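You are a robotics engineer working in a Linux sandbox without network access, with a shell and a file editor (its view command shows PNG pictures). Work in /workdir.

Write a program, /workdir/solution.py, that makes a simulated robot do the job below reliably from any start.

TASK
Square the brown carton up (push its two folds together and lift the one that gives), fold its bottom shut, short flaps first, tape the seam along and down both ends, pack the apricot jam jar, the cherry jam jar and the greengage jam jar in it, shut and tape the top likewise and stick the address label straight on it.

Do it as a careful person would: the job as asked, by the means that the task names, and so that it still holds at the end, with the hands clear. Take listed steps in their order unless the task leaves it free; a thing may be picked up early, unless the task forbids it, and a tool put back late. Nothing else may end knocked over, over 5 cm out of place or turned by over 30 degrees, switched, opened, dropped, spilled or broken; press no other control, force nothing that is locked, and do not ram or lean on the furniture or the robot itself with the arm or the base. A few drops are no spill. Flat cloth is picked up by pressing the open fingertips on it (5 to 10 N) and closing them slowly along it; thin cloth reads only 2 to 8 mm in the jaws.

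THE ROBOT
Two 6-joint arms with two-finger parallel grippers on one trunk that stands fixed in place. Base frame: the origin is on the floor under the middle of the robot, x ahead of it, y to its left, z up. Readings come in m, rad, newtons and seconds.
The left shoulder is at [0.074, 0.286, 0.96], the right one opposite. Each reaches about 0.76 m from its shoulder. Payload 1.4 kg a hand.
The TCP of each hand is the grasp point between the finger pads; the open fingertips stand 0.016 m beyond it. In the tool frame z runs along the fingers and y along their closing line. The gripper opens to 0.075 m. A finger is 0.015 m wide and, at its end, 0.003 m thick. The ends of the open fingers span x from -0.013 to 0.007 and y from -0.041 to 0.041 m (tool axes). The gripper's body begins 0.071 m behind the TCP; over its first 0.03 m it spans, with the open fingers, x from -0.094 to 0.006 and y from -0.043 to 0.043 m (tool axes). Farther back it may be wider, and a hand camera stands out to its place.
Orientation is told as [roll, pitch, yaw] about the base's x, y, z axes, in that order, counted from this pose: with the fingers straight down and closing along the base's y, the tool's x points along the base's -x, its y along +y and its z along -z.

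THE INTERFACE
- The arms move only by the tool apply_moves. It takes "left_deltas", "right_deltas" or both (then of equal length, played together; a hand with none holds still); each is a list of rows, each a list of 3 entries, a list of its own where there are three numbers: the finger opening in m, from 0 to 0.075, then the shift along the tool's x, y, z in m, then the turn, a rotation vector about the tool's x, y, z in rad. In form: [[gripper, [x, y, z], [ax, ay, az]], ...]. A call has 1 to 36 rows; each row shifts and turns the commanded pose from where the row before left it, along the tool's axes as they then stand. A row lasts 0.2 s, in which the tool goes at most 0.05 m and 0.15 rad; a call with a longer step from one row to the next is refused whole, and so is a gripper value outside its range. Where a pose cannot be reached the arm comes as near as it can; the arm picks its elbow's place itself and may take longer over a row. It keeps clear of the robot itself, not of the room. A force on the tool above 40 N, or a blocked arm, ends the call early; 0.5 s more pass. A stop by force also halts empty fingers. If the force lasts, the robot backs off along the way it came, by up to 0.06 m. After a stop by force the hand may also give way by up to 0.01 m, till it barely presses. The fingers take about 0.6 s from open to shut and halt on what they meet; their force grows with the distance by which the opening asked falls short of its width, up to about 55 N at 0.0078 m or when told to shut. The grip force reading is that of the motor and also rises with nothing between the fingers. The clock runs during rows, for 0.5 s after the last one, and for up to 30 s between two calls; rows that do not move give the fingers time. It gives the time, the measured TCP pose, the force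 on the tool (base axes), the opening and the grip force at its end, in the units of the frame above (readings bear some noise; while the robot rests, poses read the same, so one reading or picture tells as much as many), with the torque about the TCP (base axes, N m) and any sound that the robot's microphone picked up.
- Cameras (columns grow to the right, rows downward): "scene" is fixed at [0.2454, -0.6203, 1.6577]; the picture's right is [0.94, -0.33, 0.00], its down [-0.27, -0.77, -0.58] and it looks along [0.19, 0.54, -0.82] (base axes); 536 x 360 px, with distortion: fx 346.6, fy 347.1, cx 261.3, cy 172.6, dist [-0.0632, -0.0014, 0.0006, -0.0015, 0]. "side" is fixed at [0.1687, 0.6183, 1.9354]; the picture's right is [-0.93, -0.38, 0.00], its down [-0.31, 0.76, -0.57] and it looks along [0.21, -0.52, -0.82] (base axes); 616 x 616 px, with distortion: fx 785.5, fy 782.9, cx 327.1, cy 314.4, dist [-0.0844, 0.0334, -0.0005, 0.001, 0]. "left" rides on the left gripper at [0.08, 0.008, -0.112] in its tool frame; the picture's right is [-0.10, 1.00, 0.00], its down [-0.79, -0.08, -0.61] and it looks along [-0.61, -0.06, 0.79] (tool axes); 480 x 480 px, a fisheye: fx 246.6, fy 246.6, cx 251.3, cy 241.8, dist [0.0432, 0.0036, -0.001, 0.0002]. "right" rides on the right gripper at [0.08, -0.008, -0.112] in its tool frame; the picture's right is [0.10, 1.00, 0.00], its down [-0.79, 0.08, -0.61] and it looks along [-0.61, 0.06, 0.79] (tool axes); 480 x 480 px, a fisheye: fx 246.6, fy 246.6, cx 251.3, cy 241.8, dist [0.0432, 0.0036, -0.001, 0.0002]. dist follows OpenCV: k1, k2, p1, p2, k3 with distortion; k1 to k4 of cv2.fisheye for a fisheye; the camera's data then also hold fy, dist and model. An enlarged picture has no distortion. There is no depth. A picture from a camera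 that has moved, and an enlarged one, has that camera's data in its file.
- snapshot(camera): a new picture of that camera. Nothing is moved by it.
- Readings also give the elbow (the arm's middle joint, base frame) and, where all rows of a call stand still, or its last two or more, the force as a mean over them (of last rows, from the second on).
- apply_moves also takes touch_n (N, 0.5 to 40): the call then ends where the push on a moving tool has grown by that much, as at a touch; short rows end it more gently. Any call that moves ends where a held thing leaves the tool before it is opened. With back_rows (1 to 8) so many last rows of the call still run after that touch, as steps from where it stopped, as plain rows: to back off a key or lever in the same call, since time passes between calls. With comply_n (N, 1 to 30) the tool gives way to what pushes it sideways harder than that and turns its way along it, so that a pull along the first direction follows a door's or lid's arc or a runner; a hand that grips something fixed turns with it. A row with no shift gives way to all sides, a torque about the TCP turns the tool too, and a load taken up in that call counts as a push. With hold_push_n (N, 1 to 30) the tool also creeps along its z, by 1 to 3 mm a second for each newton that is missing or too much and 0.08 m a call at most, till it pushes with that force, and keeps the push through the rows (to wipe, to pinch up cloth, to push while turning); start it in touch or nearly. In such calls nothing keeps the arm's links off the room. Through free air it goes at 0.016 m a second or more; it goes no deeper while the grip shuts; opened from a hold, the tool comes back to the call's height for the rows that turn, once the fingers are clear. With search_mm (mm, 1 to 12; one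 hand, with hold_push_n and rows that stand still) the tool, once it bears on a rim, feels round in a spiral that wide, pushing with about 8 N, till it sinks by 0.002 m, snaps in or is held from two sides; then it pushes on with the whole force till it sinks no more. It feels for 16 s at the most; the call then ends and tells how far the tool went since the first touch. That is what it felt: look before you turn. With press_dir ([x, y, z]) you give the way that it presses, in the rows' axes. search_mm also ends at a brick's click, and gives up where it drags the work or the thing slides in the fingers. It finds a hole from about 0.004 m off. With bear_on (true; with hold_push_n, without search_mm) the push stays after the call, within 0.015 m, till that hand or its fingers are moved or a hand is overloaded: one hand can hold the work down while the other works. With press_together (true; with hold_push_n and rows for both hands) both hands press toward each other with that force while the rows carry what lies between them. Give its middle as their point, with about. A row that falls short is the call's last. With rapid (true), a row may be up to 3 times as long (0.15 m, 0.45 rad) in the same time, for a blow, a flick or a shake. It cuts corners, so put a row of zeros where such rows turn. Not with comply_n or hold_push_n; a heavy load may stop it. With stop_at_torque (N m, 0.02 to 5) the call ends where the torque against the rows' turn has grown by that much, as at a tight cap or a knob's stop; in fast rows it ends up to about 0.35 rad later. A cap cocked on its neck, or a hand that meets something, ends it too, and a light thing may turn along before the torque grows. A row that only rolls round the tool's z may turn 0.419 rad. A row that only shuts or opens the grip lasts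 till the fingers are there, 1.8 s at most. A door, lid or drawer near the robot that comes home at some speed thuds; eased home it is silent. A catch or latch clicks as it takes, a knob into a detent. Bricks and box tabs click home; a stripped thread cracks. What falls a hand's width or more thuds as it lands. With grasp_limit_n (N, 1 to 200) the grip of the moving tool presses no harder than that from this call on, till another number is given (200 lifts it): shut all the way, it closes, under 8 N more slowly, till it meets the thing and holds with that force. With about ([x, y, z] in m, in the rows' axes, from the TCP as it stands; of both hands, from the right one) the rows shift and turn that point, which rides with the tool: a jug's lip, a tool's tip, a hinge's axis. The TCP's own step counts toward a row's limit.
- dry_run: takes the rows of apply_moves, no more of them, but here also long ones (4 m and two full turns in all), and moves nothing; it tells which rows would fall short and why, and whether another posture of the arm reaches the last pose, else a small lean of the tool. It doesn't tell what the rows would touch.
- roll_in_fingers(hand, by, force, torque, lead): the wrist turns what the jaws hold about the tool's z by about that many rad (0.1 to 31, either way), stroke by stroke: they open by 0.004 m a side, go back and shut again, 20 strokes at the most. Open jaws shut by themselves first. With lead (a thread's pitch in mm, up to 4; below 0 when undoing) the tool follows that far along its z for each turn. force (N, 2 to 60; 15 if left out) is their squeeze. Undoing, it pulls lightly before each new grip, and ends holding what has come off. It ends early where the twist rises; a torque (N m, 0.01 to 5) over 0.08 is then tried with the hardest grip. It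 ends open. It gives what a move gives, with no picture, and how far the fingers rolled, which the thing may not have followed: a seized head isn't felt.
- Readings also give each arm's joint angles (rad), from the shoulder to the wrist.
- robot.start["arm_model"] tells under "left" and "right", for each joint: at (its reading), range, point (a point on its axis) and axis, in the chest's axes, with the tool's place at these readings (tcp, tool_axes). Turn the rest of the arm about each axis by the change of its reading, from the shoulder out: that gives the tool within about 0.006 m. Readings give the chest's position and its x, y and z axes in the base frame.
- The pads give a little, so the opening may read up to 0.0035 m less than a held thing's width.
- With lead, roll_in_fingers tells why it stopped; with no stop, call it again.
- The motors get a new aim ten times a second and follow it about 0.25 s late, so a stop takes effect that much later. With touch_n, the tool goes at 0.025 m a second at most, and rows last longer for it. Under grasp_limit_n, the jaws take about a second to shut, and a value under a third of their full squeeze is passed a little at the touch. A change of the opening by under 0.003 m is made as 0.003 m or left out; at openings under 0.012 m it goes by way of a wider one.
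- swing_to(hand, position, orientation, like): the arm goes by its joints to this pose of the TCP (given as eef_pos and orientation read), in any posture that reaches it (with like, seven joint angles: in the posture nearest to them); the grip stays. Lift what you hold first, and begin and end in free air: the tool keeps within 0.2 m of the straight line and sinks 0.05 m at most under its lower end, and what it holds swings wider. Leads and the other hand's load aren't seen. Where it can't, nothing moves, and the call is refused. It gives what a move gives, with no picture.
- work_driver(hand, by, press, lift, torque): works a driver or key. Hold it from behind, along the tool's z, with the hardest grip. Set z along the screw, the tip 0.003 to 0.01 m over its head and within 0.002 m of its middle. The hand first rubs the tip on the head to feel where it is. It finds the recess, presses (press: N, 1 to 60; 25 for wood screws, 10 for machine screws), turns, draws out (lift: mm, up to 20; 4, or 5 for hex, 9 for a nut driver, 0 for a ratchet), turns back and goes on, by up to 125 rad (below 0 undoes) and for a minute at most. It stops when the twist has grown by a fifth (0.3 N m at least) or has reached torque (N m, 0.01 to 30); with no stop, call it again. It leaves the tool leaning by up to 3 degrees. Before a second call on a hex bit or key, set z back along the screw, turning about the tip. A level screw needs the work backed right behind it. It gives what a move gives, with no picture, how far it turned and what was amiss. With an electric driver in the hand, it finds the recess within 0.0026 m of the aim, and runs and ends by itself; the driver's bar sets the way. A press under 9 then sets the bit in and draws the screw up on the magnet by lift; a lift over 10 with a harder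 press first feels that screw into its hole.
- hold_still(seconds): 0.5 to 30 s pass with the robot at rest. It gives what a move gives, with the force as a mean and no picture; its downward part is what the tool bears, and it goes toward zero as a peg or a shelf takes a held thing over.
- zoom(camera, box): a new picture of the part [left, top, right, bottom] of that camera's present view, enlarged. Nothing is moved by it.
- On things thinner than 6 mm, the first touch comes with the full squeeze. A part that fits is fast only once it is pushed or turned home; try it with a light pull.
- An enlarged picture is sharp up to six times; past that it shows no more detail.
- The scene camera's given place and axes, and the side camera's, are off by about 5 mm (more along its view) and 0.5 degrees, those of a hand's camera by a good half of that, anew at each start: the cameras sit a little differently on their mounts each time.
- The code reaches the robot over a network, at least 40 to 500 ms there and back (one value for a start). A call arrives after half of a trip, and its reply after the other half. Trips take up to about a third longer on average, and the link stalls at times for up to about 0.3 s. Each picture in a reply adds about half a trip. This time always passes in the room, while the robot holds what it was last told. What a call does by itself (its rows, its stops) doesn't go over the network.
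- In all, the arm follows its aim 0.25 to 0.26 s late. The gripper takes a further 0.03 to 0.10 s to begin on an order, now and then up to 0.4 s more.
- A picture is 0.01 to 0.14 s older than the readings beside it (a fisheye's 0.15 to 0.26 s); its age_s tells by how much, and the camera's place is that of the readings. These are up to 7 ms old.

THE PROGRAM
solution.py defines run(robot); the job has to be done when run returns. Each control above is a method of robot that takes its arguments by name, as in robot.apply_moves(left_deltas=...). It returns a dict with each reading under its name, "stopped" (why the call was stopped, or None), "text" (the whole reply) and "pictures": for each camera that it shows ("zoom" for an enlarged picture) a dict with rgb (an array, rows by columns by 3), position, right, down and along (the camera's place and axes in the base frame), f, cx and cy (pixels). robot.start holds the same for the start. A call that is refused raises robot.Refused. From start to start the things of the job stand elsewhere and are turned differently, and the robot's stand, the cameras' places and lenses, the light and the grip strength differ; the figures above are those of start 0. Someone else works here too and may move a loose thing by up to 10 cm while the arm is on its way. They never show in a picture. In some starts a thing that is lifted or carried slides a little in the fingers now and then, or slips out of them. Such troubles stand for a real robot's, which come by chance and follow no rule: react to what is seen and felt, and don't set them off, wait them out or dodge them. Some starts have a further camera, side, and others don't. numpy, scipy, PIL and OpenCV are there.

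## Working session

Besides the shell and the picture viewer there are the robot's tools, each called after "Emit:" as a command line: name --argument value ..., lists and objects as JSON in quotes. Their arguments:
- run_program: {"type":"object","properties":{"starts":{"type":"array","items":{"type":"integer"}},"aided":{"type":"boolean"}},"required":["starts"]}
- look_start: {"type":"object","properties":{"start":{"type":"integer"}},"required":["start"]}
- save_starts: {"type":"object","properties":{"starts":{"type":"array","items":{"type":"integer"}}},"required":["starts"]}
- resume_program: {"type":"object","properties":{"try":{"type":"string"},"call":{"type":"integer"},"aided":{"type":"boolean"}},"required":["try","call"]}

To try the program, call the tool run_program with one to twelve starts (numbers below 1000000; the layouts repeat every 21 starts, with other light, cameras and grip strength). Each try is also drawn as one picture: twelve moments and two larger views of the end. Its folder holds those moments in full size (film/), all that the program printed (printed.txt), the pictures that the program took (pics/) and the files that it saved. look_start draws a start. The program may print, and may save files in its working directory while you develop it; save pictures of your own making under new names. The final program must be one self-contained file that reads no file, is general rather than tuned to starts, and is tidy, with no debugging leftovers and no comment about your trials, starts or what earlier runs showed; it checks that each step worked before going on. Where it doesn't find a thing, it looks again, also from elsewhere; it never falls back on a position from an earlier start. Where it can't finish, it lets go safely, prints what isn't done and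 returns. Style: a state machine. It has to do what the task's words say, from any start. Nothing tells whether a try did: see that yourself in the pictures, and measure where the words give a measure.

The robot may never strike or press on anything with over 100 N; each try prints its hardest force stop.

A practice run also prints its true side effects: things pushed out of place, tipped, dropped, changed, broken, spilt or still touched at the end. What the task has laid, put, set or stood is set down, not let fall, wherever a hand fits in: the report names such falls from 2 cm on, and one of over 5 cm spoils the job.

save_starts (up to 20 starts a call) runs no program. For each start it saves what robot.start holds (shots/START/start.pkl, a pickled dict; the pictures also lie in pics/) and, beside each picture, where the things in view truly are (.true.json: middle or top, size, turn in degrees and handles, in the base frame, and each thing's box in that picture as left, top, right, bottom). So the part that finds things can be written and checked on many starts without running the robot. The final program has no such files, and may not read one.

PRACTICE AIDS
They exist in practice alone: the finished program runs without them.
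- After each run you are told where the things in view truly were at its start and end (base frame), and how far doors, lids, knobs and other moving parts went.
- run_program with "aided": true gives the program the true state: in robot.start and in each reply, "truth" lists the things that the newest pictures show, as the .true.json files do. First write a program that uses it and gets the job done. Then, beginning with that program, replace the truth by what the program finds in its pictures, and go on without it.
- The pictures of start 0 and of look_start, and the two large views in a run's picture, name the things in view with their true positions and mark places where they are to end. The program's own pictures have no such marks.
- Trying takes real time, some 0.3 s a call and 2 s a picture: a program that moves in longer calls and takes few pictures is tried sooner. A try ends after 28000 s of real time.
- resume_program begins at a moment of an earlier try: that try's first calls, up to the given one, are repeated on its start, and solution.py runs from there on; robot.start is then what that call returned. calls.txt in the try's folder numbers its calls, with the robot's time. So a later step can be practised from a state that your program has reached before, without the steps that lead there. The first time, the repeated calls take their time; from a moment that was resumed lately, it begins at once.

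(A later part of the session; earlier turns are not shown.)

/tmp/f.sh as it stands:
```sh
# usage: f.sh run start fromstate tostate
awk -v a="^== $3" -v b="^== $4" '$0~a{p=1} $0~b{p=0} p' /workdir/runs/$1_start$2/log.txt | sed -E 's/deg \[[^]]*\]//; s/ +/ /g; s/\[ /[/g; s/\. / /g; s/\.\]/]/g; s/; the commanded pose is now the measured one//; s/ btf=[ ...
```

```bash
cd /workdir; for s in 7 8; do echo "#### $s"; /tmp/f.sh 094 $s pack zzz | awk '/^== fold_right/{p=1} p' | head -75; done
```

```text
#### 7
== fold_right call 366 t=667.5
 see [370] carton lss 0.025 score 0.35 (0.451 0.001) yaw -32.1 skew -0.03 [90, 90, 90, 0] | err -8 -1 yaw -0.1 skew -0.08 true 90 90 90 -1
shut l p [0.348 -0.024 0.879] err [1 1 -3] F [-4 4 1.3] w 0.0025 m 0.33
 bbf=90 ftf=-2 ltf=90 lw=88 rbf=90 rtf=90 rw=88 None None tilt 90
36 l p [0.359 -0.003 0.87 ] err [-1 0 -3] F [2.6 -2.2 5.3] w 0.0025 m 0.41
 bbf=90 ftf=34 ltf=90 lw=88 rbf=90 rtf=90 rw=88 None None tilt 90
72 l p [0.368 0.011 0.85 ] err [-1 0 -2] F [-2.9 -1.9 6.3] w 0.0025 m 0.09
 bbf=90 ftf=71 ltf=90 lw=88 rbf=90 rtf=90 rw=88 None None tilt 90
 let go bbf=90 ftf=38 ltf=88 lw=88 rbf=90 rtf=89 rw=88 None None tilt 90
== fetch_gun call 381 t=695.7
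 see [384] tape gun r 0.025 score 0.72 (0.585 -0.230) yaw -87.4 |
shut r p [0.585 -0.227 0.765] err [1 3 -0] F [-0.4 0.7 5.7] w 0.022 m 0.37
== aim_gun call 389 t=709.4
 see [393] carton l 0.025 score 0.50 (0.450 -0.000) yaw -32.7 skew -0.04 [88, 88, 52, 39] | err -8 -3 yaw -0.7 skew -0.08 true 89 88 53 38
roller 0.36 0.005 [0 11 -15]
== shut_flaps call 395 t=717.7
hold l p [0.373 0.039 0.835] err [-10 1 -5] F [-2.8 -1.8 22.2] w 0.0549 m 0.94
 ftf=90 lbf=90 ltf=90 lw=88 rbf=90 rtf=90 rw=88 None None tilt 90
== tape_far_end call 400 t=726.1
roll 0.121 -0.068 -10 1 0 at [121 -7 -74] true [127 2 -87] F [3 2 -6] 
roll 0.117 -0.058 -10 6 0 at [115 -5 -62] true [128 4 -76] F [7 2 -5] rip
roll 0.117 -0.040 -10 7 0 at [113 -6 -44] true [127 3 -58] F [6 1 -7] rip
roll 0.117 -0.016 -10 6 0 at [114 -6 -22] true [128 2 -36] F [7 1 -6] snap, rip
roll 0.117 -0.006 -5 3.2 0 at [115 -5 -8] true [128 4 -22] F [5 2 -4] 
roll 0.117 0.000 -5 3.2 0 at [115 -7 -5] true [127 3 -19] F [3 1 -6] 
roll 0.117 0.006 -5 3.2 0 at [115 -7 -2] true [126 2 -16] F [4 0 -6] 
roll 0.117 0.012 -5 3.2 0 at [115 -6 5] true [127 6 -10] F [4 -1 -6] 
roll 0.117 0.018 -5 3.2 0 at [115 -5 12] true [127 5 -4] F [3 -1 -4] 
roll 0.117 0.024 -5 3.2 0 at [109 -3 21] true [120 7 6] F [2 -1 -5] 
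roll 0.117 0.030 -5 3.2 0 at [87 -8 25] true [97 2 10] F [0 -0 -5] 
roll 0.102 0.030 0 2 2 at [71 -9 24] true [79 2 11] F [2 3 -2] 
roll 0.095 0.012 0 0 9 at [77 2 18] true [82 9 11] F [0 -0 10] snap, rip
== tape_seam call 413 t=742.7
roll 0.078 0.012 0 1.2 9 at [76 -0 20] true [83 8 11] F [1 3 6] 
roll 0.055 0.012 0 1.2 9 at [71 -2 20] true [80 6 12] F [2 1 6] 
roll 0.090 0.012 0 0 2 at [91 0 21] true [95 10 11] F [-2 -2 -1] rip
roll 0.090 0.012 0 0 2 at [90 3 22] true [94 11 12] F [-1 -2 -1] 
roll 0.078 0.012 0 1.2 9 at [82 5 20] true [91 12 11] F [3 2 6] 
roll 0.055 0.012 0 1.2 9 at [58 6 20] true [69 14 11] F [2 1 6] rip
roll 0.027 0.012 0 1.2 9 at [29 5 20] true [37 14 12] F [2 1 6] rip
steady l p [0.467 0.06 0.837] err [-0 6 -3] F [0.3 1.7 15.6] w 0.0508 m 0.48
 ftf=90 lbf=90 ltf=90 lw=88 rbf=90 rtf=90 rw=88 None None tilt 90
roll -0.015 0.012 16 1.2 9 at [-14 3 20] true [-3 13 11] F [1 2 6] rip, rip
roll -0.050 0.012 36 1.2 9 at [-43 3 17] true [-26 12 11] F [1 -0 6] rip
roll -0.072 0.012 54 1.2 9 at [-70 1 17] true [-51 11 13] F [2 -2 4] rip, rip
roll -0.090 0.012 54 1.2 7 at [-88 3 18] true [-70 12 11] F [2 -2 2] rip
== tape_near_end call 426 t=767.8
roll -0.102 0.022 54 2 3 at [-112 7 24] true [-98 15 12] F [0 -0 -4] 
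roll -0.109 0.022 54 2 3 at [-109 10 24] true [-95 19 13] F [-0 3 -4] 
roll -0.116 0.022 54 2 3 at [-120 7 22] true [-104 16 11] F [-1 2 -5] 
roll -0.123 0.022 54 2 3 at [-128 4 19] true [-112 13 9] F [0 -0 -5] 
roll -0.130 0.022 54 2 3 at [-132 -1 13] true [-118 8 1] F [1 -1 -3] 
roll -0.137 0.022 54 2 3 at [-139 3 14] true [-124 12 3] F [1 -2 -3] 
roll -0.144 0.022 54 2 3 at [-145 4 15] true [-130 13 4] F [2 -3 -4] 
== back_off call 433 t=775.7
== aim_gun call 436 t=783.3
 see [440] carton l 0.025 score 0.44 (0.454 0.000) yaw -32.8 skew -0.03 [88, 88, 51, 52] | err -5 -2 yaw -0.8 skew -0.07 true 90 90 90 90 BAD
roller 0.38 0.004 [4 9 -12]
== shut_flaps call 442 t=789.4
hold l p [0.368 0.062 0.833] err [-21 19 -7] F [-2 0.5 25.1] w 0.0546 m 0.99
 ftf=90 ltf=90 lw=88 rbf=90 rtf=90 rw=88 None None tilt 90
== tape_far_end call 447 t=797.9
roll 0.121 -0.068 -10 1 0 at [118 -2 -75] true [124 5 -88] F [4 3 -4] 
roll 0.117 -0.058 -10 6 0 at [112 -4 -67] true [126 1 -80] F [8 2 -5] rip
roll 0.117 -0.040 -10 7 0 at [111 -5 -50] true [126 1 -65] F [6 0 -6] 
roll 0.117 -0.016 -10 6 0 at [112 -5 -26] true [126 1 -41] F [6 0 -5] rip, snap, rip
roll 0.117 -0.006 -5 3.2 0 at [113 -6 -15] true [125 -0 -29] F [4 2 -5] 
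roll 0.117 0.000 -5 3.2 0 at [113 -7 -14] true [125 -1 -28] F [3 -0 -6] 
roll 0.117 0.006 -5 3.2 0 at [113 -6 -9] true [125 1 -24] F [3 -1 -6] 
roll 0.117 0.012 -5 3.2 0 at [113 -5 -3] true [123 1 -17] F [3 -1 -6] 
roll 0.117 0.018 -5 3.2 0 at [113 -5 4] true [126 1 -11] F [3 1 -6] 
roll 0.117 0.024 -5 3.2 0 at [113 -5 9] true [124 2 -5] F [3 0 -5] 
roll 0.117 0.030 -5 3.2 0 at [108 -1 19] true [119 5 5] F [1 -0 -4] 
roll 0.117 0.036 -5 3.2 0 at [96 -6 25] true [104 2 12] F [-1 1 -4] 
roll 0.102 0.036 0 2 2 at [75 -8 24] true [82 -2 11] F [1 1 -1] 
#### 8
== fold_right call 398 t=746.7
 see [402] carton lss 0.025 score 0.37 (0.443 0.054) yaw -31.0 skew -0.03 [90, 90, 90, -3] | err 9 -1 yaw 0.0 skew -0.08 true 90 90 90 -4
shut l p [0.338 0.025 0.878] err [-1 0 -4] F [-4.3 5.2 3.1] w 0.0026 m 0.27
 bbf=90 ftf=-5 ltf=90 lw=87 rtf=90 rw=87 None None tilt 90
36 l p [0.35 0.048 0.869] err [-3 -1 -4] F [-5 3.4 7.4] w 0.0026 m 0.35
 bbf=90 ftf=35 ltf=90 lw=87 rtf=90 rw=87 None None tilt 90
72 l p [0.358 0.06 0.849] err [-4 -2 -3] F [-4.8 3.2 5.4] w 0.0026 m 0.09
 bbf=90 ftf=72 ltf=90 lw=87 rtf=90 rw=87 None None tilt 90
 let go bbf=90 ftf=39 ltf=88 lw=87 rtf=89 rw=87 None None tilt 90
== fetch_gun call 413 t=776.9
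 see [417] tape gun r 0.025 score 0.76 (0.608 -0.143) yaw -94.1 |
shut r p [0.614 -0.142 0.771] err [6 1 6] F [-1.4 0.7 3 ] w 0.0218 m 0.10
== aim_gun call 422 t=793.1
 see [426] carton l 0.025 score 0.53 (0.444 0.056) yaw -30.8 skew -0.04 [88, 88, 53, 39] | err 10 1 yaw 0.2 skew -0.09 true 89 88 53 39
roller 0.41 -0.006 [-6 -13 -4]
== shut_flaps call 428 t=802.2
hold l p [0.363 0.091 0.836] err [-12 -1 -4] F [-3.1 -1.8 23.1] w 0.0542 m 0.88
 ftf=90 lbf=90 ltf=90 lw=87 rtf=90 rw=87 None None tilt 90
== tape_far_end call 433 t=811.5
roll 0.121 -0.068 -10 1 0 at [118 3 -82] true [114 -11 -87] F [3 2 -5] 
roll 0.117 -0.058 -10 6 0 at [112 4 -72] true [113 -11 -78] F [8 2 -6] rip
roll 0.117 -0.040 -10 7 0 at [111 7 -51] true [113 -6 -58] F [7 -0 -7] rip
roll 0.117 -0.016 -10 6 0 at [111 7 -30] true [113 -8 -37] F [7 -0 -5] snap, rip
roll 0.117 -0.006 -5 3.2 0 at [113 7 -15] true [114 -8 -22] F [5 2 -4] 
roll 0.117 0.000 -5 3.2 0 at [113 6 -14] true [113 -9 -21] F [3 0 -7] 
roll 0.117 0.006 -5 3.2 0 at [113 6 -9] true [112 -9 -15] F [3 -0 -7] 
roll 0.117 0.012 -5 3.2 0 at [113 6 -4] true [114 -8 -11] F [2 -1 -6] 
roll 0.117 0.018 -5 3.2 0 at [113 6 2] true [114 -8 -5] F [3 1 -5] 
roll 0.117 0.024 -5 3.2 0 at [107 7 14] true [106 -9 7] F [1 1 -5] 
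roll 0.117 0.030 -5 3.2 0 at [91 3 19] true [89 -11 13] F [1 -0 -4] 
roll 0.102 0.030 0 2 2 at [72 5 18] true [69 -11 13] F [2 2 -2] 
roll 0.095 0.012 0 0 9 at [82 13 13] true [78 -0 12] F [-1 -1 9] snap, rip
== tape_seam call 446 t=829.5
roll 0.078 0.012 0 1.2 9 at [80 11 14] true [75 -3 12] F [1 2 6] 
roll 0.055 0.012 0 1.2 9 at [66 7 15] true [64 -6 11] F [2 1 6] rip
roll 0.027 0.012 0 1.2 9 at [31 6 15] true [28 -7 12] F [2 2 6] rip
steady l p [0.457 0.112 0.84 ] err [-2 1 -0] F [1.5 1.9 15.3] w 0.0504 m 0.63
 ftf=90 lbf=90 ltf=90 lw=88 rtf=90 rw=88 None None tilt 90
roll -0.015 0.012 16 1.2 9 at [-20 7 15] true [-19 -7 12] F [2 0 5] rip
roll -0.050 0.012 36 1.2 9 at [-51 7 13] true [-48 -6 12] F [1 -0 6] rip, rip
roll -0.072 0.012 54 1.2 9 at [-74 5 12] true [-70 -10 11] F [1 -2 4] rip
roll -0.090 0.012 54 1.2 7 at [-90 5 13] true [-85 -11 13] F [1 -3 3] rip
== tape_near_end call 455 t=850.6
roll -0.102 0.017 54 2 3 at [-113 7 15] true [-108 -7 12] F [1 -2 -2] 
roll -0.109 0.017 54 2 3 at [-114 3 15] true [-110 -10 12] F [3 -3 -1] 
!! [458] None ['the left upper arm leant on something, up to 8 N']
roll -0.116 0.017 54 2 3 at [-117 0 15] true [-110 -16 13] F [5 -8 0] 
!! [459] None ['the left upper arm leant on something, up to 12 N']
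roll -0.123 0.017 54 2 3 at [-118 -3 15] true [-112 -14 12] F [7 -13 0] rip
!! [460] None ['the left upper arm leant on something, up to 14 N']
roll -0.130 0.017 54 2 3 at [-117 -1 15] true [-109 3 12] F [7 -14 0] 
!! [461] None ['the left upper arm leant on something, up to 15 N']
roll -0.137 0.017 54 2 3 at [-117 -3 16] true [-109 12 12] F [10 -15 -0] 
!! [462] None ['the left upper arm leant on something, up to 15 N']
roll -0.144 0.017 54 2 3 at [-118 -0 16] true [-108 35 12] F [11 -12 -1] 
== back_off call 462 t=859.3
!! [463] None ['right hand out of reach, : row 5 (row 5: the arm would meet the other arm; short by 0.014 m and 0.0 rad)', 'the left upper arm leant on something, up to 14 N']
== aim_gun call 465 t=867.2
 see [469] carton l 0.025 score 0.40 (0.443 0.053) yaw -31.1 skew -0.04 [88, 88, 49, 93] | err 8 -2 yaw -0.1 skew -0.08 true 90 90 90 90 BAD
roller 0.13 0.033 [-9 42 -3]
roller 0.03 -0.023 [-9 39 -5]
== shut_flaps call 473 t=875.8
hold l p [0.357 0.122 0.834] err [-22 24 -6] F [-1.2 3.7 27.5] w 0.0538 m 0.91
 ftf=90 ltf=90 lw=88 rtf=90 rw=88 None None tilt 90
== tape_far_end call 478 t=885.3
roll 0.121 -0.068 -10 1 0 at [118 -2 -74] true [113 34 -79] F [3 1 -6] 
roll 0.117 -0.058 -10 6 0 at [112 -2 -64] true [114 36 -69] F [7 1 -5] 
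roll 0.117 -0.040 -10 7 0 at [111 -1 -43] true [113 37 -49] F [6 1 -6] 
roll 0.117 -0.016 -10 6 0 at [111 -1 -20] true [114 38 -26] F [7 1 -6] 
roll 0.121 -0.066 -10 1 0 at [115 12 -59] true [115 50 -65] F [-1 -2 -3] 
roll 0.121 -0.066 -10 1 0 at [115 14 -58] true [114 51 -63] F [2 2 -4] 
roll 0.117 -0.058 -10 6 0 at [111 10 -60] true [113 48 -65] F [8 3 -5] 
roll 0.117 -0.040 -10 7 0 at [110 9 -41] true [113 48 -46] F [7 1 -6] 
roll 0.117 -0.016 -10 6 0 at [111 7 -18] true [112 46 -24] F [7 1 -6] 
roll 0.121 -0.066 -10 1 0 at [118 -8 -56] true [114 35 -59] F [0 1 -3] 
```

```bash
cd /workdir; ls runs/094_start2/film runs/094_start8/film | head -40; cat dev/mock.py; cat dev/mockall.sh; cat dev/col.py; sed -n 1,135p dev/kin.py | grep -n "def \|^[A-Z]" 
```

```text
runs/094_start2/film:
00_0s.png
01_52s.png
02_98s.png
03_150s.png
04_220s.png
05_333s.png
06_428s.png
07_544s.png
08_642s.png
09_754s.png
10_929s.png
11_1055s.png

runs/094_start8/film:
00_0s.png
01_60s.png
02_104s.png
03_167s.png
04_243s.png
05_353s.png
06_498s.png
07_597s.png
08_697s.png
09_832s.png
10_1026s.png
11_1165s.png
"""Runs /workdir/solution.py on an ideal arm with a frozen world: catches python errors, unreachable poses, near collisions."""
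import sys, os, pickle, json, glob, numpy as np, types, io, contextlib
starts = [int(a) for a in sys.argv[1:]] or [0]
os.makedirs('/tmp/mock', exist_ok=True); os.chdir('/tmp/mock')
m = types.ModuleType('solution'); sys.modules['solution'] = m
exec(compile(open('/workdir/solution.py').read(), 'solution.py', 'exec'), m.__dict__)
exec(open('/workdir/dev/col.py').read(), m.__dict__)
worst = {}; near = {}; seen = {}; COL = int(os.environ.get('COL', 1)); LIM = float(os.environ.get('LIM', .008))
m.MOCK = True
if not os.environ.get('V'): m.print = lambda *a, **k: print(start, *a) if 'TROUBLE' in str(a[0]) or (str(a[0]) == 'END' and (a[4] or a[6])) else None
oc = m.Arm.command
def cmd(self, aim):
    mg = m.margin(self.hand, aim.tcp, aim.R)
    if mg < worst.get(self.hand, (9,))[0]: worst[self.hand] = (mg, np.round(m.ik(self.hand, aim.tcp, aim.R)[0], 2), np.round(aim.tcp, 3))
    r = oc(self, aim)
    b = m.BODY
    if COL and b is not None:
        S = {h: m.hand_spheres(h, a.aim.tcp, a.aim.R, a.aim.grip, a.load is not None and a.load[0] > 3) for h, a in b.arms.items()}
        (n1, P1, r1), (n2, P2, r2) = S['left'], S['right']
        D = np.linalg.norm(P1[:, None] - P2[None], axis=2) - r1[:, None] - r2[None]; i, j = np.unravel_index(D.argmin(), D.shape)
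        note(('arms',), D[i, j] - .007, f'L{n1[i]}-R{n2[j]}(+7)')
        self.lead = r
        if all(hasattr(a, 'lead') for a in b.arms.values()): note(('GUARD',), m.arm_gap(b.left.lead, b.right.lead), '')
        note((self.hand, 'TRUNK'), m.trunk_gap(*r) - .012, '')
        if np.linalg.norm(r[0] - aim.tcp) > .088: note((self.hand, 'LEAD'), .088 - np.linalg.norm(r[0] - aim.tcp), '')
        n, P, rr = S[self.hand]
        keep = np.array([k != 'finger' for k in n])
        for name, c, Q, half in b.world():
            d = m.box_dist(P, c, Q, half) - rr
            if name.startswith('~'): d = np.where(keep, d, 1)
            note((self.hand, name), d.min(), n[d.argmin()])
    return r
REP = {}
def report(key, value, text):
    old = REP.setdefault(key, [9, '', set()]); old[2].add(start)
    if value < old[0]: old[:2] = value, f'{text} (start {start})'
def note(k, d, what):
    if d < near.get(k, (9,))[0]: near[k] = (d, what)
m.Arm.command = cmd
om = m.Body.move
def move(self, *a, **k):
    worst.clear(); near.clear(); r = om(self, *a, **k); f = sys._getframe(1)
    while f.f_code.co_name in ('go', 'move', 'in_step', 'close_in', 'roll', 'lay', 'take'): f = f.f_back
    for h, w in worst.items():
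        key = (f.f_lineno, h)
        if w[0] < .05 and w[0] < seen.get(key, 9) - .03: seen[key] = w[0]; report((f.f_code.co_name, key[0], 'MARGIN', h), w[0], f'{w[0]:.2f} {w[1]} {w[2]}')
    for h, w in near.items():
        key = (f.f_lineno, h)
        if w[0] < LIM and w[0] < seen.get(key, 9) - .004 and w[0] < seen.get((f.f_code.co_name, h), 9) - .002: seen[f.f_code.co_name, h] = seen[key] = w[0]; report((f.f_code.co_name, 0, *h), w[0], f'{w[1]} {w[0]*1e3:.0f}mm line {key[0]}')
    return r
m.Body.move = move
oi = m.Arm.read
def read(self, r):
    oi(self, r)
    if hasattr(self, 'aim'):
        self.p, self.R, self.q, self.width = self.aim.tcp, self.aim.R, self.q_aim, self.aim.grip or getattr(m.BODY, 'mock_width', 0)
m.Arm.read = read
m.Dev.show = m.Dev.angles = m.Dev.jar_log = m.Dev.label_log = m.Dev.mark = lambda *a, **k: None
class R:
    class Refused(Exception): pass
    def rep(s, **k): return {**S, 'text': 'clock every row is in reach', 'clock': round(R.t, 1), **k}
    def apply_moves(s, **k):
        for h in m.HANDS:
            for g, d, w in k.get(h + '_deltas', []): assert np.linalg.norm(d) <= .05 and np.linalg.norm(w) <= .15 and 0 <= g <= .075
        R.t += .7 + .2 * max(len(k.get(h + '_deltas', [])) for h in m.HANDS); return s.rep()
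    def hold_still(s, seconds): R.t += seconds; return s.rep()
    def zoom(s, camera, box): return s.rep(pictures={'zoom': S['pictures'][camera]})
    def snapshot(s, camera): return {'text': '', 'stopped': None, 'pictures': S['pictures']}
    def __getattr__(s, n): return lambda **k: s.rep()
for start in starts:
    S = pickle.load(open(f'/workdir/shots/{start}/start.pkl', 'rb')); T = {}
    for f in glob.glob(f'/workdir/shots/{start}/pics/*.true.json'):
        for t in json.load(open(f))['things']: T[t['name']] = t
    S['truth'] = list(T.values()); R.start = S; R.t = 0; seen.clear(); m.BODY = None
    m.run(R())
print('sim time %.0f' % R.t, 'pictures', m.BODY.shots)
for k, v in REP.items(): print(*k, v[1], 'n=%d' % len(v[2]))
#!/bin/bash
cd /workdir/dev; (OMP_NUM_THREADS=1 timeout 500 python3 mock.py 0 1 2 3 4 5 6 7 8 9 > /tmp/ma.txt 2>&1 &  OMP_NUM_THREADS=1 timeout 500 python3 mock.py 10 11 12 13 14 15 16 17 18 19 > /tmp/mb.txt 2>&1; wait); cat /tmp/ma.txt /tmp/mb.txt | grep -v -e LEAD -e blade -e 'table roll' -e 'tape_seam 0 GUARD  -[12]mm' -e 'TRUNK  -\?[0-9]mm' -e 'finger [4-8]mm'
"""Offline clearance model: hands as spheres, things as boxes."""
def hand_spheres(hand, p, R, g, gun=False):
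    out = []
    for z in np.linspace(.014, -.066, 9):
        k = (.016 - z) / .082; th = .003 + .021 * k
        lo = np.interp(-z, [-.016, .045, .065], [-.012, -.045, -.09])
        for x in np.linspace(lo + th/2 if lo + th < .005 else -.004, .005 - min(th/2, .009), 4):
            for s in (-1, 1): out.append(('finger', vec(x, s * (g/2 + th/2), z), th/2 + .0005))
    for x in np.linspace(-.08, -.008, 4):
        for y in (-.029, 0, .029): out.append(('body', vec(x, y, -.086), .016))
    for z in (-.115, -.14, -.167): out.append(('motor', vec(-.044, 0, z), .032))
    for x in (0, .02, .04, .06): out.append(('stick', vec(x, 0, -.115), .006))
    out.append(('camera', vec(.08, 0, -.112), .014))
    if gun:
        for u in np.linspace(-.09, .02, 6): out.append(('handle', vec(u, 0, -.004), .016))
        for a in np.arange(8) * .785: out.append(('roll', vec(.0905 + .034*math.cos(a), -.0257 + .034*math.sin(a), -.004), .026))
        out.append(('blade', vec(.18, .012, -.004), .008))
    out = [(n, p + R @ c, r) for n, c, r in out]
    sh, el, j4, w = fk(hand, ik(hand, p, R)[0])[2]
    for n, a, b, r in ('wrist', j4, w, .036), ('fore', el, j4, .033), ('upper', sh, el, .038):
        for t in np.linspace(0, 1, 3 if n == 'wrist' else 8): out.append((n, a + (b - a) * t, r))
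    return [o[0] for o in out], np.array([o[1] for o in out]), np.array([o[2] for o in out])
def box_dist(P, c, Q, half):
    q = np.abs((P - c) @ Q) - half
11:def vec(*a): return np.array(a, float)
12:def unit(v):
14:def norm(v): return float(np.linalg.norm(v))
15:def rotv(v): return Rot.from_rotvec(v).as_matrix()
16:def logr(R): return Rot.from_matrix(R).as_rotvec()
17:def rx(a): return rotv([a, 0, 0])
18:def ry(a): return rotv([0, a, 0])
19:def rz(a): return rotv([0, 0, a])
22:X, Y, Z = np.eye(3)
23:DOWN = np.diag([-1., 1, -1])
24:def from_rpy(o): return Rot.from_euler('xyz', o).as_matrix() @ DOWN
25:def to_rpy(R): return Rot.from_matrix(R @ DOWN).as_euler('xyz')
26:def frame(z, x=None, y=None):
34:BASE = {'left': vec(.06, .3, .96), 'right': vec(.06, -.3, .96)}
35:LO = vec(-2.58, -1.535, .035, -1.535, .035, -2.059)
36:HI = vec(3.01, 2.059, 3.054, 1.535, 3.106, 2.059)
37:UP, FORE, BEND, L4, L5, OFF = .264, .2523, .2403, .074, .167, .044
38:ZEROS = {'left': np.zeros(6), 'right': np.zeros(6)}
39:def ik(hand, p, R):
57:HAND_BALLS = np.array([[-.08, -.029, -.086, .022], [-.08, .029, -.086, .022], [-.008, -.029, -.086, .022], [-.008, .029, -.086, .022],
60:def trunk_gap(p, R):
65:def margin(hand, p, R):
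68:ARM_BALLS = np.array([
73:def arm_gap(left, right):
85:def fk(hand, q):
99:def twists(hand, q, point):
106:def fisheye(angle, k):
111:def project(picture, points):
127:def rays_of(picture, pixels):
```

```bash
cd /workdir; /tmp/f.sh 094 5 pack zzz | awk '/^== fold_left/{p=1} p' | head -42; echo; echo "#### 9"; /tmp/f.sh 094 9 tip_over zzz | head -40; echo "#### 10";  /tmp/f.sh 094 10 fold_right zzz | head -40; grep -E "^(spot|  see)" runs/094_start10/log.txt | head -12
```

```text
== fold_left call 356 t=648.9
 see [360] carton lss 0.025 score 0.41 (0.457 0.066) yaw -34.5 skew -0.05 [99, 99, -1, -2] | err 3 -1 yaw 0.5 skew -0.09 true 100 100 -0 -1
shut l p [0.433 0.175 0.882] err [-1 -1 -0] F [-4.3 2.5 1.7] w 0.0025 m 0.58
 bbf=90 fbf=90 ftf=-1 ltf=100 lw=88 rbf=90 rtf=100 rw=88 None None tilt 90
36 l p [0.417 0.155 0.873] err [-2 1 -1] F [-2.7 1.5 8.1] w 0.0027 m 0.39
 bbf=90 fbf=90 ftf=-1 ltf=102 lw=88 rbf=90 rtf=101 rw=88 None None tilt 90
72 l p [0.407 0.137 0.859] err [-3 -4 8] F [-7 3.8 16.9] w 0.0032 m -0.01
 bbf=90 fbf=90 ftf=-35 ltf=87 lw=87 rbf=90 rtf=89 rw=87 None None tilt 87
flat r p [0.5 0.111 0.848] err [18 26 8] F [2.2 3 5.6] w 0.0749 m 0.11
 bbf=90 fbf=90 ftf=-17 ltf=84 lw=88 rbf=90 rtf=89 rw=88 None None tilt 90
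== fold_right call 371 t=677.7
 see [375] carton lss 0.025 score 0.23 (0.452 0.051) yaw -32.4 skew -0.01 [90, 90, 90, -14] | err 1 -5 yaw 1.6 skew -0.06 true 89 84 46 -17
 see [375] carton lss 0.025 score 0.23 (0.452 0.051) yaw -32.4 skew -0.01 [90, 90, 90, -14] | err 1 -5 yaw 1.6 skew -0.06 true 89 84 46 -17
 see [375] carton lss 0.12 score 0.23 (0.452 0.051) yaw -32.5 skew -0.01 [90, 90, 90, -14] | err 1 -5 yaw 1.5 skew -0.05 true 89 84 46 -17
shut l p [0.336 0.009 0.877] err [-5 -9 -4] F [-4.8 1.2 -0.4] w 0.0027 m 0.29
 bbf=90 fbf=90 ftf=-13 ltf=81 lw=87 rbf=90 rtf=88 rw=87 None None tilt 90
36 l p [0.335 0.032 0.871] err [-26 -17 -2] F [-5.6 -6 7.8] w 0.0032 m 0.42
 bbf=90 fbf=90 ftf=29 ltf=84 lw=90 rbf=90 rtf=84 rw=90 [0.428, 0.021, 0.748] 135.0 tilt 90
72 l p [0.351 0.044 0.891] err [-18 -18 40] F [-11.7 -2.8 21.9] w 0.0031 m 0.10
 bbf=90 fbf=90 ftf=48 ltf=87 lw=89 rbf=90 rtf=86 rw=89 [0.427, -0.013, 0.781] 131.0 tilt 104
 let go bbf=90 fbf=90 ftf=24 ltf=84 lw=90 rbf=90 rtf=86 rw=90 [0.402, 0.005, 0.748] 119.0 tilt 90
== fetch_gun call 386 t=710.2
 see [390] tape gun r 0.025 score 0.85 (0.659 -0.145) yaw -85.2 |
shut r p [0.66 -0.144 0.77 ] err [1 1 5] F [-4 -0.8 3.4] w 0.0218 m 0.12
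== aim_gun call 395 t=726.0
 see [399] carton l 0.025 score 0.11 (0.447 0.070) yaw -32.8 skew 0.01 [88, 88, 50, 56] | err 46 64 yaw 28.2 skew -0.00 true 86 84 33 24 BAD
 see [401] carton lss 0.025 score 0.08 (0.471 0.071) yaw -30.7 skew -0.01 [88, 88, 12, 75] | err 69 65 yaw 30.3 skew -0.02 true 86 84 33 24 BAD
 see [401] carton lss 0.12 score 0.45 (0.405 0.002) yaw -60.6 skew -0.01 [88, 88, 32, 24] | err 3 -4 yaw 0.4 skew -0.02 true 86 84 33 24
 see [405] carton l 0.025 score 0.38 (0.398 -0.001) yaw -60.6 skew -0.02 [88, 88, 33, 27] | err -3 -7 yaw 0.4 skew -0.03 true 86 84 33 24
roller 0.52 -0.026 [-2 -23 4]
== shut_flaps call 407 t=742.9
!! [411] stopped in row 11 (left hand): the force on the tool passed its limit at 40 N  []
hold l p [0.344 0.071 0.827] err [-14 6 -13] F [-1.2 -1.3 9.9] w 0.0536 m 1.06
 ftf=8 lbf=90 ltf=81 lw=90 rtf=110 rw=90 None None tilt 90
== tape_far_end call 412 t=752.2
roll 0.121 -0.068 -10 1 0 at [116 33 -62] true [115 9 -60] F [1 1 -5] 
roll 0.117 -0.058 -10 6 0 at [111 30 -49] true [115 5 -46] F [5 3 -6] 
roll 0.117 -0.040 -10 7 0 at [109 25 -33] true [114 1 -31] F [6 0 -7] 
roll 0.117 -0.016 -10 6 0 at [109 23 -11] true [115 -2 -10] F [5 1 -6] 
roll 0.121 -0.066 -10 1 0 at [115 35 -58] true [115 11 -55] F [-0 -0 -3] 
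roll 0.121 -0.066 -10 1 0 at [115 36 -57] true [115 11 -55] F [0 -0 -2] 
roll 0.117 -0.058 -10 6 0 at [108 35 -51] true [113 10 -49] F [5 2 -6] rip

#### 9
== tip_over call 199 t=341.4
 see [204] carton lrss 0.025 score 0.23 (0.463 -0.008) yaw -26.0 skew 0.02 [90, 90, 90, 90] | err -0 -8 yaw -2.0 skew -0.03 true 90 90 90 90
 see [204] carton lrss 0.12 score 0.23 (0.462 -0.008) yaw -26.0 skew 0.03 [90, 90, 90, 90] | err -1 -8 yaw -2.0 skew -0.02 true 90 90 90 90
squeezed l p [0.423 0.091 0.88 ] err [-4 -2 0] F [5.2 6 -0.9] w 0.0748 m 0.59
squeezed r p [0.363 -0.037 0.883] err [1 5 3] F [-4 -6.9 -0.9] w 0.075 m 0.54
z 0.19 l p [0.451 0.078 0.936] err [1 -3 6] F [0.3 6.1 -1.3] w 0.075 m 0.38
z 0.19 r p [0.387 -0.049 0.935] err [3 4 5] F [-2.5 -5.6 -1.6] w 0.075 m 0.75
 bbf=90 fbf=90 ftf=1 lbf=90 ltf=-1 lw=87 rbf=90 rw=87 [0.487, -0.019, 0.929] -27.0 tilt 89
z 0.225 l p [0.481 0.063 0.97 ] err [-3 -2 5] F [-1.2 5.6 -0.3] w 0.0748 m 0.14
z 0.225 r p [0.41 -0.061 0.964] err [1 4 -1] F [-4.5 -5 -2 ] w 0.075 m 0.97
 bbf=90 fbf=90 ftf=1 lbf=90 ltf=-1 lw=87 rbf=90 rw=87 [0.507, -0.035, 0.937] -30.0 tilt 89
z 0.245 l p [0.48 0.031 0.998] err [-22 -24 13] F [-4.4 0 -0.8] w 0.0745 m 0.08
z 0.245 r p [0.437 -0.063 0.998] err [11 12 13] F [-0.9 -0.5 -0.4] w 0.0748 m 1.03
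 bbf=90 fbf=90 ftf=1 lbf=90 ltf=-1 lw=87 rbf=90 rtf=1 rw=87 None None tilt 87
z 0.215 l p [0.502 0.008 0.966] err [-29 -30 11] F [-0.4 0.8 0.5] w 0.0745 m 0.09
z 0.215 r p [0.467 -0.073 0.972] err [11 19 17] F [-2.1 -0.5 0 ] w 0.0748 m 0.94
 bbf=90 fbf=90 ftf=1 lbf=90 ltf=-1 lw=87 rbf=90 rtf=1 rw=87 None None tilt 87
z 0.175 l p [0.535 -0.015 0.934] err [-31 -33 19] F [-0.8 0.3 1.5] w 0.0745 m 0.10
z 0.175 r p [0.503 -0.092 0.933] err [12 20 18] F [-2.9 0.1 -0.3] w 0.0748 m 0.87
 bbf=90 fbf=90 ftf=1 lbf=90 ltf=-1 lw=87 rbf=90 rtf=1 rw=87 None None tilt 87
 see [220] carton on its end lrss 0.07 score 0.38 (0.416 0.025) yaw -27.1 skew 0.00 [0, 0, 0, 0] |
 see [220] carton lrss 0.07 score 0.10 (0.467 -0.061) yaw -25.6 skew 0.04 [90, 90, 90, 90] | err 20 -72 yaw 91.4 skew -0.01 true 90 90 90 90 BAD
 see [220] carton on its end lrss 0.025 score 0.15 (0.502 -0.020) yaw -26.8 skew 0.00 [0, 0, 0, 0] |
 see [220] carton on its end lrss 0.12 score 0.38 (0.416 0.025) yaw -27.1 skew 0.00 [0, 0, 0, 0] |
== turn_over call 220 t=372.1
!! [222] None ["left hand out of reach, : row 13 (row 13: the arm would meet the robot's body; short by 0.012 m and 0.035 rad)"]
!! [223] None ["left hand out of reach, : row 1 (row 1: the arm would meet the robot's body; short by 0.005 m and 0.07 rad)"]
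!! [224] None ["left hand out of reach, : row 1 (row 1: the arm would meet the robot's body; short by 0.03 m and 0.122 rad)"]
!! [225] None ["left hand out of reach, : row 1 (row 1: the arm would meet the robot's body; short by 0.015 m and 0.017 rad)"]
shut l p [0.275 0.012 0.908] err [-58 31 43] F [-0.8 -0.5 0.9] w 0.0 m 0.15
 bbf=90 fbf=90 ftf=1 ltf=-1 lw=87 rbf=90 rtf=1 rw=87 None None tilt 87
 see [233] carton on its end lrss 0.07 score 0.42 (0.415 0.023) yaw -27.1 skew 0.00 [0, 0, 0, 0] |
 see [233] carton lrss 0.07 score 0.12 (0.407 0.038) yaw -32.7 skew -0.02 [0, 0, 0, 0] | err -40 27 yaw 84.3 skew -0.06 true 1 -1 1 1 BAD
 see [233] carton on its end lrss 0.025 score 0.15 (0.500 -0.025) yaw -27.3 skew 0.00 [0, 0, 0, 0] |
 see [233] carton on its end lrss 0.12 score 0.42 (0.415 0.023) yaw -27.2 skew 0.00 [0, 0, 0, 0] |
== turn_over call 233 t=394.7
!! [236] None ["left hand out of reach, : row 4 (row 4: the arm would meet the robot's body; short by 0.013 m and 0.052 rad)"]
!! [237] None ["left hand out of reach, : row 1 (row 1: the arm would meet the robot's body; short by 0.035 m and 0.122 rad)"]
shut l p [0.277 0.013 0.939] err [-54 34 74] F [-0.4 1.5 -0.5] w 0.0 m 0.14
 bbf=90 fbf=90 ftf=1 ltf=-1 lw=87 rbf=90 rtf=1 rw=87 None None tilt 87
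#### 10
== fold_right call 156 t=295.6
 see [160] carton lss 0.025 score 0.32 (0.455 -0.002) yaw -15.2 skew 0.06 [90, 90, 90, 0] | err -3 -5 yaw -1.2 skew 0.01 true 90 90 90 -1
shut l p [0.357 -0.056 0.955] err [1 -1 -1] F [-3.4 2.1 0.1] w 0.0029 m 0.47
 bbf=90 fbf=-1 ftf=-0 lbf=90 lw=87 rbf=90 rtf=1 rw=87 [0.456, 0.003, 0.906] -14.0 tilt 90
36 l p [0.362 -0.029 0.946] err [-1 1 -1] F [1 -2.7 3.8] w 0.0025 m 0.47
 bbf=90 fbf=33 ftf=-2 lbf=90 ltf=-1 lw=87 rbf=90 rw=87 [0.457, 0.006, 0.906] -15.0 tilt 90
72 l p [0.366 -0.017 0.925] err [-1 -2 -1] F [-1.2 -3 5.9] w 0.0029 m 0.10
 bbf=90 fbf=71 ftf=1 lbf=90 ltf=-1 lw=87 rbf=90 rw=87 [0.457, 0.003, 0.906] -15.0 tilt 90
 let go bbf=53 bw=92 fbf=38 ftf=0 lbf=88 ltf=-1 lw=88 rbf=89 rtf=1 rw=88 [0.457, 0.008, 0.906] -15.0 tilt 90
== fetch_gun call 171 t=325.1
 see [175] tape gun r 0.025 score 0.86 (0.697 -0.196) yaw -91.9 |
shut r p [0.701 -0.196 0.77 ] err [5 -0 5] F [0.2 2 5.1] w 0.0367 m 0.10
!! [180] None ['right hand out of reach, : row 1 (row 1: the arm is stretched; short by 0.0 m and 0.052 rad)']
== fetch_gun call 181 t=343.2
 see [185] tape gun r 0.025 score 0.86 (0.697 -0.193) yaw -91.7 |
shut r p [0.697 -0.192 0.77 ] err [0 1 5] F [-3.9 0.3 2.9] w 0.0364 m 0.09
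== fetch_gun call 191 t=359.3
 see [195] tape gun r 0.025 score 0.86 (0.701 -0.199) yaw -91.6 |
shut r p [0.701 -0.2 0.77 ] err [0 -1 5] F [-3.7 -1 3.2] w 0.0367 m 0.11
== fetch_gun call 201 t=375.5
 see [205] tape gun r 0.025 score 0.85 (0.702 -0.195) yaw -91.5 |
shut r p [0.702 -0.194 0.771] err [0 1 6] F [-2.5 -0.1 3.9] w 0.0367 m 0.10
== fetch_gun call 211 t=391.8
TROUBLE fetch_gun 211 could not pick up the tape gun for the bottom
END fetch_gun t=400.3 retries {'open the flat carton': 3, 'pick up the tape gun for the bottom': 5} undone 8 ['fold the bottom shut', 'tape the bottom']
wall 898 s
  see [19] flat carton sslrlr 0.025 score 0.07 (0.495 0.048) yaw 6.4 | err -30 -26 yaw 13.4 BAD 1.5s
  see [19] flat carton sslrlr 0.14 score 0.32 (0.519 0.066) yaw -7.4 | err -6 -7 yaw -0.4 3.5s
  see [19] tape gun ssrr 0.025 score 0.70 (0.696 -0.195) yaw -92.0 |  2.1s
  see [19] tape gun ssrr 0.12 score 0.68 (0.696 -0.196) yaw -90.0 |  0.4s
  see [19] three jars ssrr 0.025 score 0.00 none |  0.1s
  see [19] three jars ssrr 0.21 score 0.46 (0.445 -0.259) hue 30 (0.463 -0.365) hue 16 (0.535 -0.299) hue 43 |  0.4s
  see [19] label ssll 0.025 score 0.78 (0.468 0.363) yaw -31.0 | err -1 -5 yaw 0.0 1.8s
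  see [19] label ssll 0.15 score 0.81 (0.468 0.363) yaw -30.0 | err -1 -5 yaw 1.0 0.3s
spot [ 0.471 -0.01   0.74 ]
  see [22] flat carton rl 0.025 score 0.40 (0.521 0.067) yaw -6.2 | err -4 -7 yaw 0.8 0.2s
  see [27] flat carton rl 0.025 score 0.38 (0.520 0.066) yaw -6.8 | err -5 -8 yaw 0.2 0.3s
  see [41] flat carton rl 0.025 score 0.41 (0.521 0.067) yaw -5.9 | err -2 -6 yaw 1.1 0.2s
```

```bash
cd /workdir; echo "#### 18"; /tmp/f.sh 094 18 stand zzz | head -64; echo "#### 16";  /tmp/f.sh 094 16 fold_right tape_seam | head -32
```

```text
#### 18
== stand call 48 t=101.2
down r p [0.46 0.009 0.99 ] err [3 1 7] F [-2.6 -1.7 -2.1] w 0.0027 m 0.12
 tilt 0.29 bbf=0 fbf=-0 ftf=3 lbf=1 ltf=-1 lw=86 rbf=-0 rtf=1 rw=86 [0.438, -0.051, 0.921] -31.0 tilt None
 eased bbf=2 fbf=-0 ftf=2 lbf=1 ltf=-1 lw=84 rbf=-0 rtf=1 rw=84 [0.456, -0.022, 0.914] -31.0 tilt None
 see [57] carton lrss 0.025 score 0.30 (0.469 -0.004) yaw -31.2 skew 0.05 [0, 0, 0, 0] | err -4 3 yaw -0.2 skew -0.04 true 1 -0 1 -0
 see [57] carton lrss 0.12 score 0.30 (0.469 -0.004) yaw -31.4 skew 0.05 [0, 0, 0, 0] | err -4 3 yaw -0.4 skew -0.05 true 1 -0 1 -0
== crease call 58 t=124.1
lean 0.5
shut r p [0.385 0.059 0.964] err [2 -0 1] F [0.5 0.6 3.3] w 0.0023 m 0.53
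 bbf=1 fbf=-0 ftf=1 lbf=-0 ltf=-1 lw=85 rbf=-0 rw=85 [0.468, -0.003, 0.906] -31.0 tilt 90
52 r p [0.426 0.032 0.945] err [7 -4 2] F [-2.2 -1.1 2.2] w 0.0023 m 0.08
 bbf=1 fbf=-0 ftf=1 lbf=49 ltf=-1 lw=88 rbf=-0 rw=88 [0.476, -0.007, 0.906] -30.0 tilt 90
30 r p [0.38 0.038 0.957] err [-5 1 2] F [2.1 0.3 1.2] w 0.0023 m 0.40
 bbf=1 fbf=-0 ftf=2 lbf=30 ltf=-1 lw=86 rbf=-0 rtf=1 rw=86 None None tilt 90
 see [76] carton rss 0.025 score 0.35 (0.445 -0.004) yaw -26.2 skew 0.05 [24, 0, 0, 0] | err -4 3 yaw -0.2 skew -0.03 true 23 -0 1 -0
== crease call 76 t=148.3
lean 0.6
shut r p [0.548 -0.04 0.961] err [-0 -1 -2] F [1.7 -0.6 4.7] w 0.0023 m 0.11
 bbf=1 fbf=-0 ftf=1 lbf=23 lw=86 rbf=1 rtf=1 rw=86 [0.444, -0.004, 0.906] -26.0 tilt 90
52 r p [0.505 -0.021 0.941] err [-4 -1 -1] F [1 0.9 3.4] w 0.0023 m 1.12
 bbf=1 fbf=-0 ftf=2 lbf=23 ltf=-1 lw=89 rbf=51 rtf=1 rw=89 None None tilt 90
30 r p [0.521 -0.027 0.955] err [-1 -1 -1] F [-2 -0.8 0 ] w 0.0023 m 0.83
 bbf=1 fbf=-0 ftf=1 lbf=23 lw=88 rbf=30 rtf=1 rw=88 [0.444, -0.004, 0.907] -25.0 tilt 90
 see [91] carton rss 0.025 score 0.34 (0.442 -0.001) yaw -25.5 skew -0.02 [24, 24, 0, 0] | err -3 4 yaw -0.5 skew -0.05 true 23 24 1 -0
== crease call 91 t=170.3
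== fold_short call 91 t=170.3
touch l p [0.351 0.003 0.945] err [-1 1 -6] F [-1.7 1.2 -0.4] w 0.0 m 0.22
touch r p [0.496 -0.034 0.971] err [-9 2 4] F [-0.3 -0.5 -0.3] w 0.0749 m 0.11
 bbf=1 fbf=-0 ftf=1 lbf=27 ltf=-1 lw=88 rbf=24 rtf=1 rw=88 None None tilt 90
55 l p [0.363 -0.001 0.929] err [-2 4 -9] F [-0.7 1.4 2.4] w 0.0 m 0.25
55 r p [0.478 -0.024 0.947] err [-13 4 -6] F [-2.3 -3.2 -0.6] w 0.0749 m 0.09
 bbf=1 fbf=-0 ftf=1 lbf=25 ltf=-1 lw=87 rbf=24 rw=87 [0.471, -0.015, 0.906] -22.0 tilt 90
75 l p [0.371 -0.008 0.927] err [-2 -0 5] F [-6.3 5.2 8.1] w 0.0 m 0.28
75 r p [0.487 -0.032 0.95 ] err [0 -6 2] F [-0.9 -4.6 0.7] w 0.0749 m 0.09
 bbf=1 fbf=-0 ftf=2 lbf=26 ltf=-1 lw=89 rbf=24 rw=89 [0.481, -0.021, 0.906] -20.0 tilt 90
94 l p [0.376 -0.012 0.925] err [1 -3 19] F [-8.7 7.5 10.9] w 0.0 m 0.31
94 r p [0.499 -0.039 0.948] err [16 -15 9] F [7.9 -3.2 5.5] w 0.0745 m 0.14
 bbf=1 fbf=-0 ftf=2 lbf=35 ltf=-1 lw=90 rbf=24 rtf=1 rw=90 None None tilt 90
96 l p [0.378 -0.012 0.924] err [3 -3 19] F [-6.8 5.9 9.6] w 0.0 m 0.31
96 r p [0.507 -0.04 0.945] err [30 -19 23] F [8 -4.6 7.9] w 0.0741 m 0.23
 bbf=1 fbf=-0 ftf=2 lbf=44 ltf=-1 lw=90 rbf=24 rtf=1 rw=90 None None tilt 90
in l p [0.377 -0.01 0.919] err [2 -1 15] F [-6.8 6.5 9.4] w 0.0 m 0.31
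in r p [0.516 -0.043 0.93 ] err [49 -26 27] F [9.7 -6 5.8] w 0.0741 m 0.33
 bbf=1 bw=90 fbf=-0 ftf=1 lbf=64 ltf=-1 lw=90 rbf=24 rtf=1 rw=90 [0.48, -0.019, 0.909] -20.0 tilt 90
held l p [0.321 0.016 0.973] err [0 -1 8] F [1.1 -0.5 -0.2] w 0.0 m 0.26
held r p [0.467 -0.017 0.906] err [0 -1 3] F [-0.5 -0.7 1.3] w 0.0749 m 0.33
 bbf=1 fbf=-0 ftf=0 lbf=34 lw=87 rbf=22 rtf=1 rw=87 [0.434, 0.008, 0.906] -18.0 tilt 90
== fold_left call 101 t=187.6
 see [105] carton lss 0.025 score 0.31 (0.432 0.012) yaw -18.5 skew 0.03 [92, 99, 0, -2] | err -5 5 yaw -0.5 skew -0.02 true 34 22 1 -0 BAD
shut l p [0.385 0.11 0.951] err [-1 1 -5] F [-2.1 2.3 0.3] w 0.0027 m 0.32
 bbf=0 fbf=-1 ftf=0 lbf=31 ltf=-1 lw=84 rbf=22 rtf=1 rw=84 None None tilt 90
36 l p [0.38 0.083 0.957] err [2 -1 10] F [-5.8 9.3 4.7] w 0.0113 m 0.41
 bbf=-1 fbf=-1 ftf=8 lbf=25 ltf=-1 lw=81 rbf=22 rtf=1 rw=81 None None tilt 85
 see [121] carton rss 0.025 score 0.32 (0.431 0.005) yaw -15.8 skew 0.09 [48, 48, 0, -2] | err -4 4 yaw -1.8 skew -0.05 true 26 21 -1 -1
== crease call 121 t=214.0
== fold_short call 121 t=214.0
touch l p [0.354 -0.017 0.944] err [1 -3 7] F [-0.6 1 4 ] w 0.0 m 0.02
touch r p [0.477 -0.004 0.945] err [-5 3 -2] F [-1 -1.3 0.7] w 0.0749 m 0.10
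 bbf=-1 fbf=-2 ftf=1 lbf=46 ltf=-1 lw=85 rbf=21 rtf=1 rw=85 None None tilt 90
55 l p [0.358 -0.017 0.942] err [-0 -5 6] F [-2.5 0.4 4.6] w 0.0 m 0.04
55 r p [0.474 -0.009 0.941] err [-7 3 -6] F [-2.2 -1.8 -1.4] w 0.0749 m 0.09
 bbf=-1 fbf=-2 ftf=1 lbf=49 ltf=-1 lw=85 rbf=21 rtf=1 rw=85 None None tilt 90
75 l p [0.362 -0.023 0.938] err [-2 -9 15] F [-5.4 2.4 8.3] w 0.0 m 0.09
75 r p [0.48 -0.014 0.939] err [-0 -2 -9] F [1.5 -2.7 -3.4] w 0.0749 m 0.09
#### 16
== fold_right call 115 t=227.0
 see [119] carton lss 0.025 score 0.29 (0.443 0.003) yaw -17.1 skew 0.04 [90, 90, 90, -1] | err -8 2 yaw -0.1 skew -0.00 true 90 90 90 -1
!! [123] None ['left hand out of reach, : row 3 (row 3: the arm would meet the other arm; short by 0.014 m and 0.0 rad)']
shut l p [0.327 -0.041 0.963] err [-16 7 7] F [-1.6 2.6 -0.6] w 0.0023 m 0.51
 bbf=90 fbf=-1 ftf=-0 lbf=90 lw=87 rbf=90 rtf=1 rw=87 [0.448, 0.002, 0.906] -17.0 tilt 90
36 l p [0.334 -0.013 0.953] err [-17 10 6] F [3 -2.1 4.6] w 0.0023 m 0.50
 bbf=90 fbf=34 ftf=-1 lbf=90 lw=87 rbf=90 rtf=1 rw=87 [0.448, 0.004, 0.906] -18.0 tilt 90
72 l p [0.339 0.002 0.927] err [-17 9 2] F [1.2 0.2 5.5] w 0.0023 m 0.09
 bbf=90 fbf=71 lbf=90 ltf=-1 lw=87 rbf=90 rtf=1 rw=87 [0.447, 0.002, 0.906] -18.0 tilt 90
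 let go bbf=53 bw=92 fbf=38 ftf=0 lbf=88 ltf=-1 lw=88 rbf=89 rtf=1 rw=88 [0.449, 0.004, 0.906] -17.0 tilt 90
== fetch_gun call 130 t=255.9
 see [134] tape gun r 0.025 score 0.77 (0.641 -0.239) yaw -89.8 |
shut r p [0.641 -0.242 0.769] err [-1 -4 4] F [-4.4 0.5 0.8] w 0.0218 m 0.12
== aim_gun call 139 t=271.8
!! [141] stopped in row 2 (right hand): the arm was blocked []
 see [142] carton l 0.025 score 0.38 (0.448 0.005) yaw -18.1 skew 0.03 [88, 88, 52, 37] | err -4 2 yaw -1.1 skew -0.01 true 88 89 53 38
roller 0.42 0.000 [0 -0 -8]
== shut_flaps call 144 t=280.9
!! [147] stopped in row 2 (right hand): the arm was blocked []
hold l p [0.371 0.024 0.913] err [-2 -1 -1] F [-0.7 -1.8 18 ] w 0.0542 m 0.75
 bbf=90 fbf=89 ftf=0 lbf=90 ltf=-1 lw=88 rbf=90 [0.449, 0.004, 0.906] -17.0 tilt 90
== tape_far_end call 149 t=290.6
roll 0.121 -0.068 -10 1 0 at [116 0 -65] true [126 -1 -69] F [4 2 -3] 
roll 0.117 -0.058 -10 6 0 at [109 -1 -62] true [125 -2 -67] F [9 2 -5] 
roll 0.117 -0.040 -10 7 0 at [107 -2 -47] true [124 -5 -54] F [6 -1 -6] 
roll 0.117 -0.016 -10 6 0 at [108 -2 -22] true [124 -5 -28] F [5 -1 -6] rip
roll 0.117 -0.006 -5 3.2 0 at [110 1 -6] true [124 1 -11] F [5 2 -3] 
roll 0.117 0.000 -5 3.2 0 at [110 1 -4] true [124 -1 -9] F [3 0 -5] 
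roll 0.117 0.006 -5 3.2 0 at [110 -0 0] true [126 -1 -6] F [3 -0 -6] 
roll 0.117 0.012 -5 3.2 0 at [106 -2 10] true [122 -2 4] F [1 0 -5] 
roll 0.117 0.018 -5 3.2 0 at [82 -1 17] true [94 -0 12] F [-1 -1 -4] 
roll 0.102 0.018 0 2 2 at [69 -1 17] true [80 -2 12] F [2 1 -1] 
```

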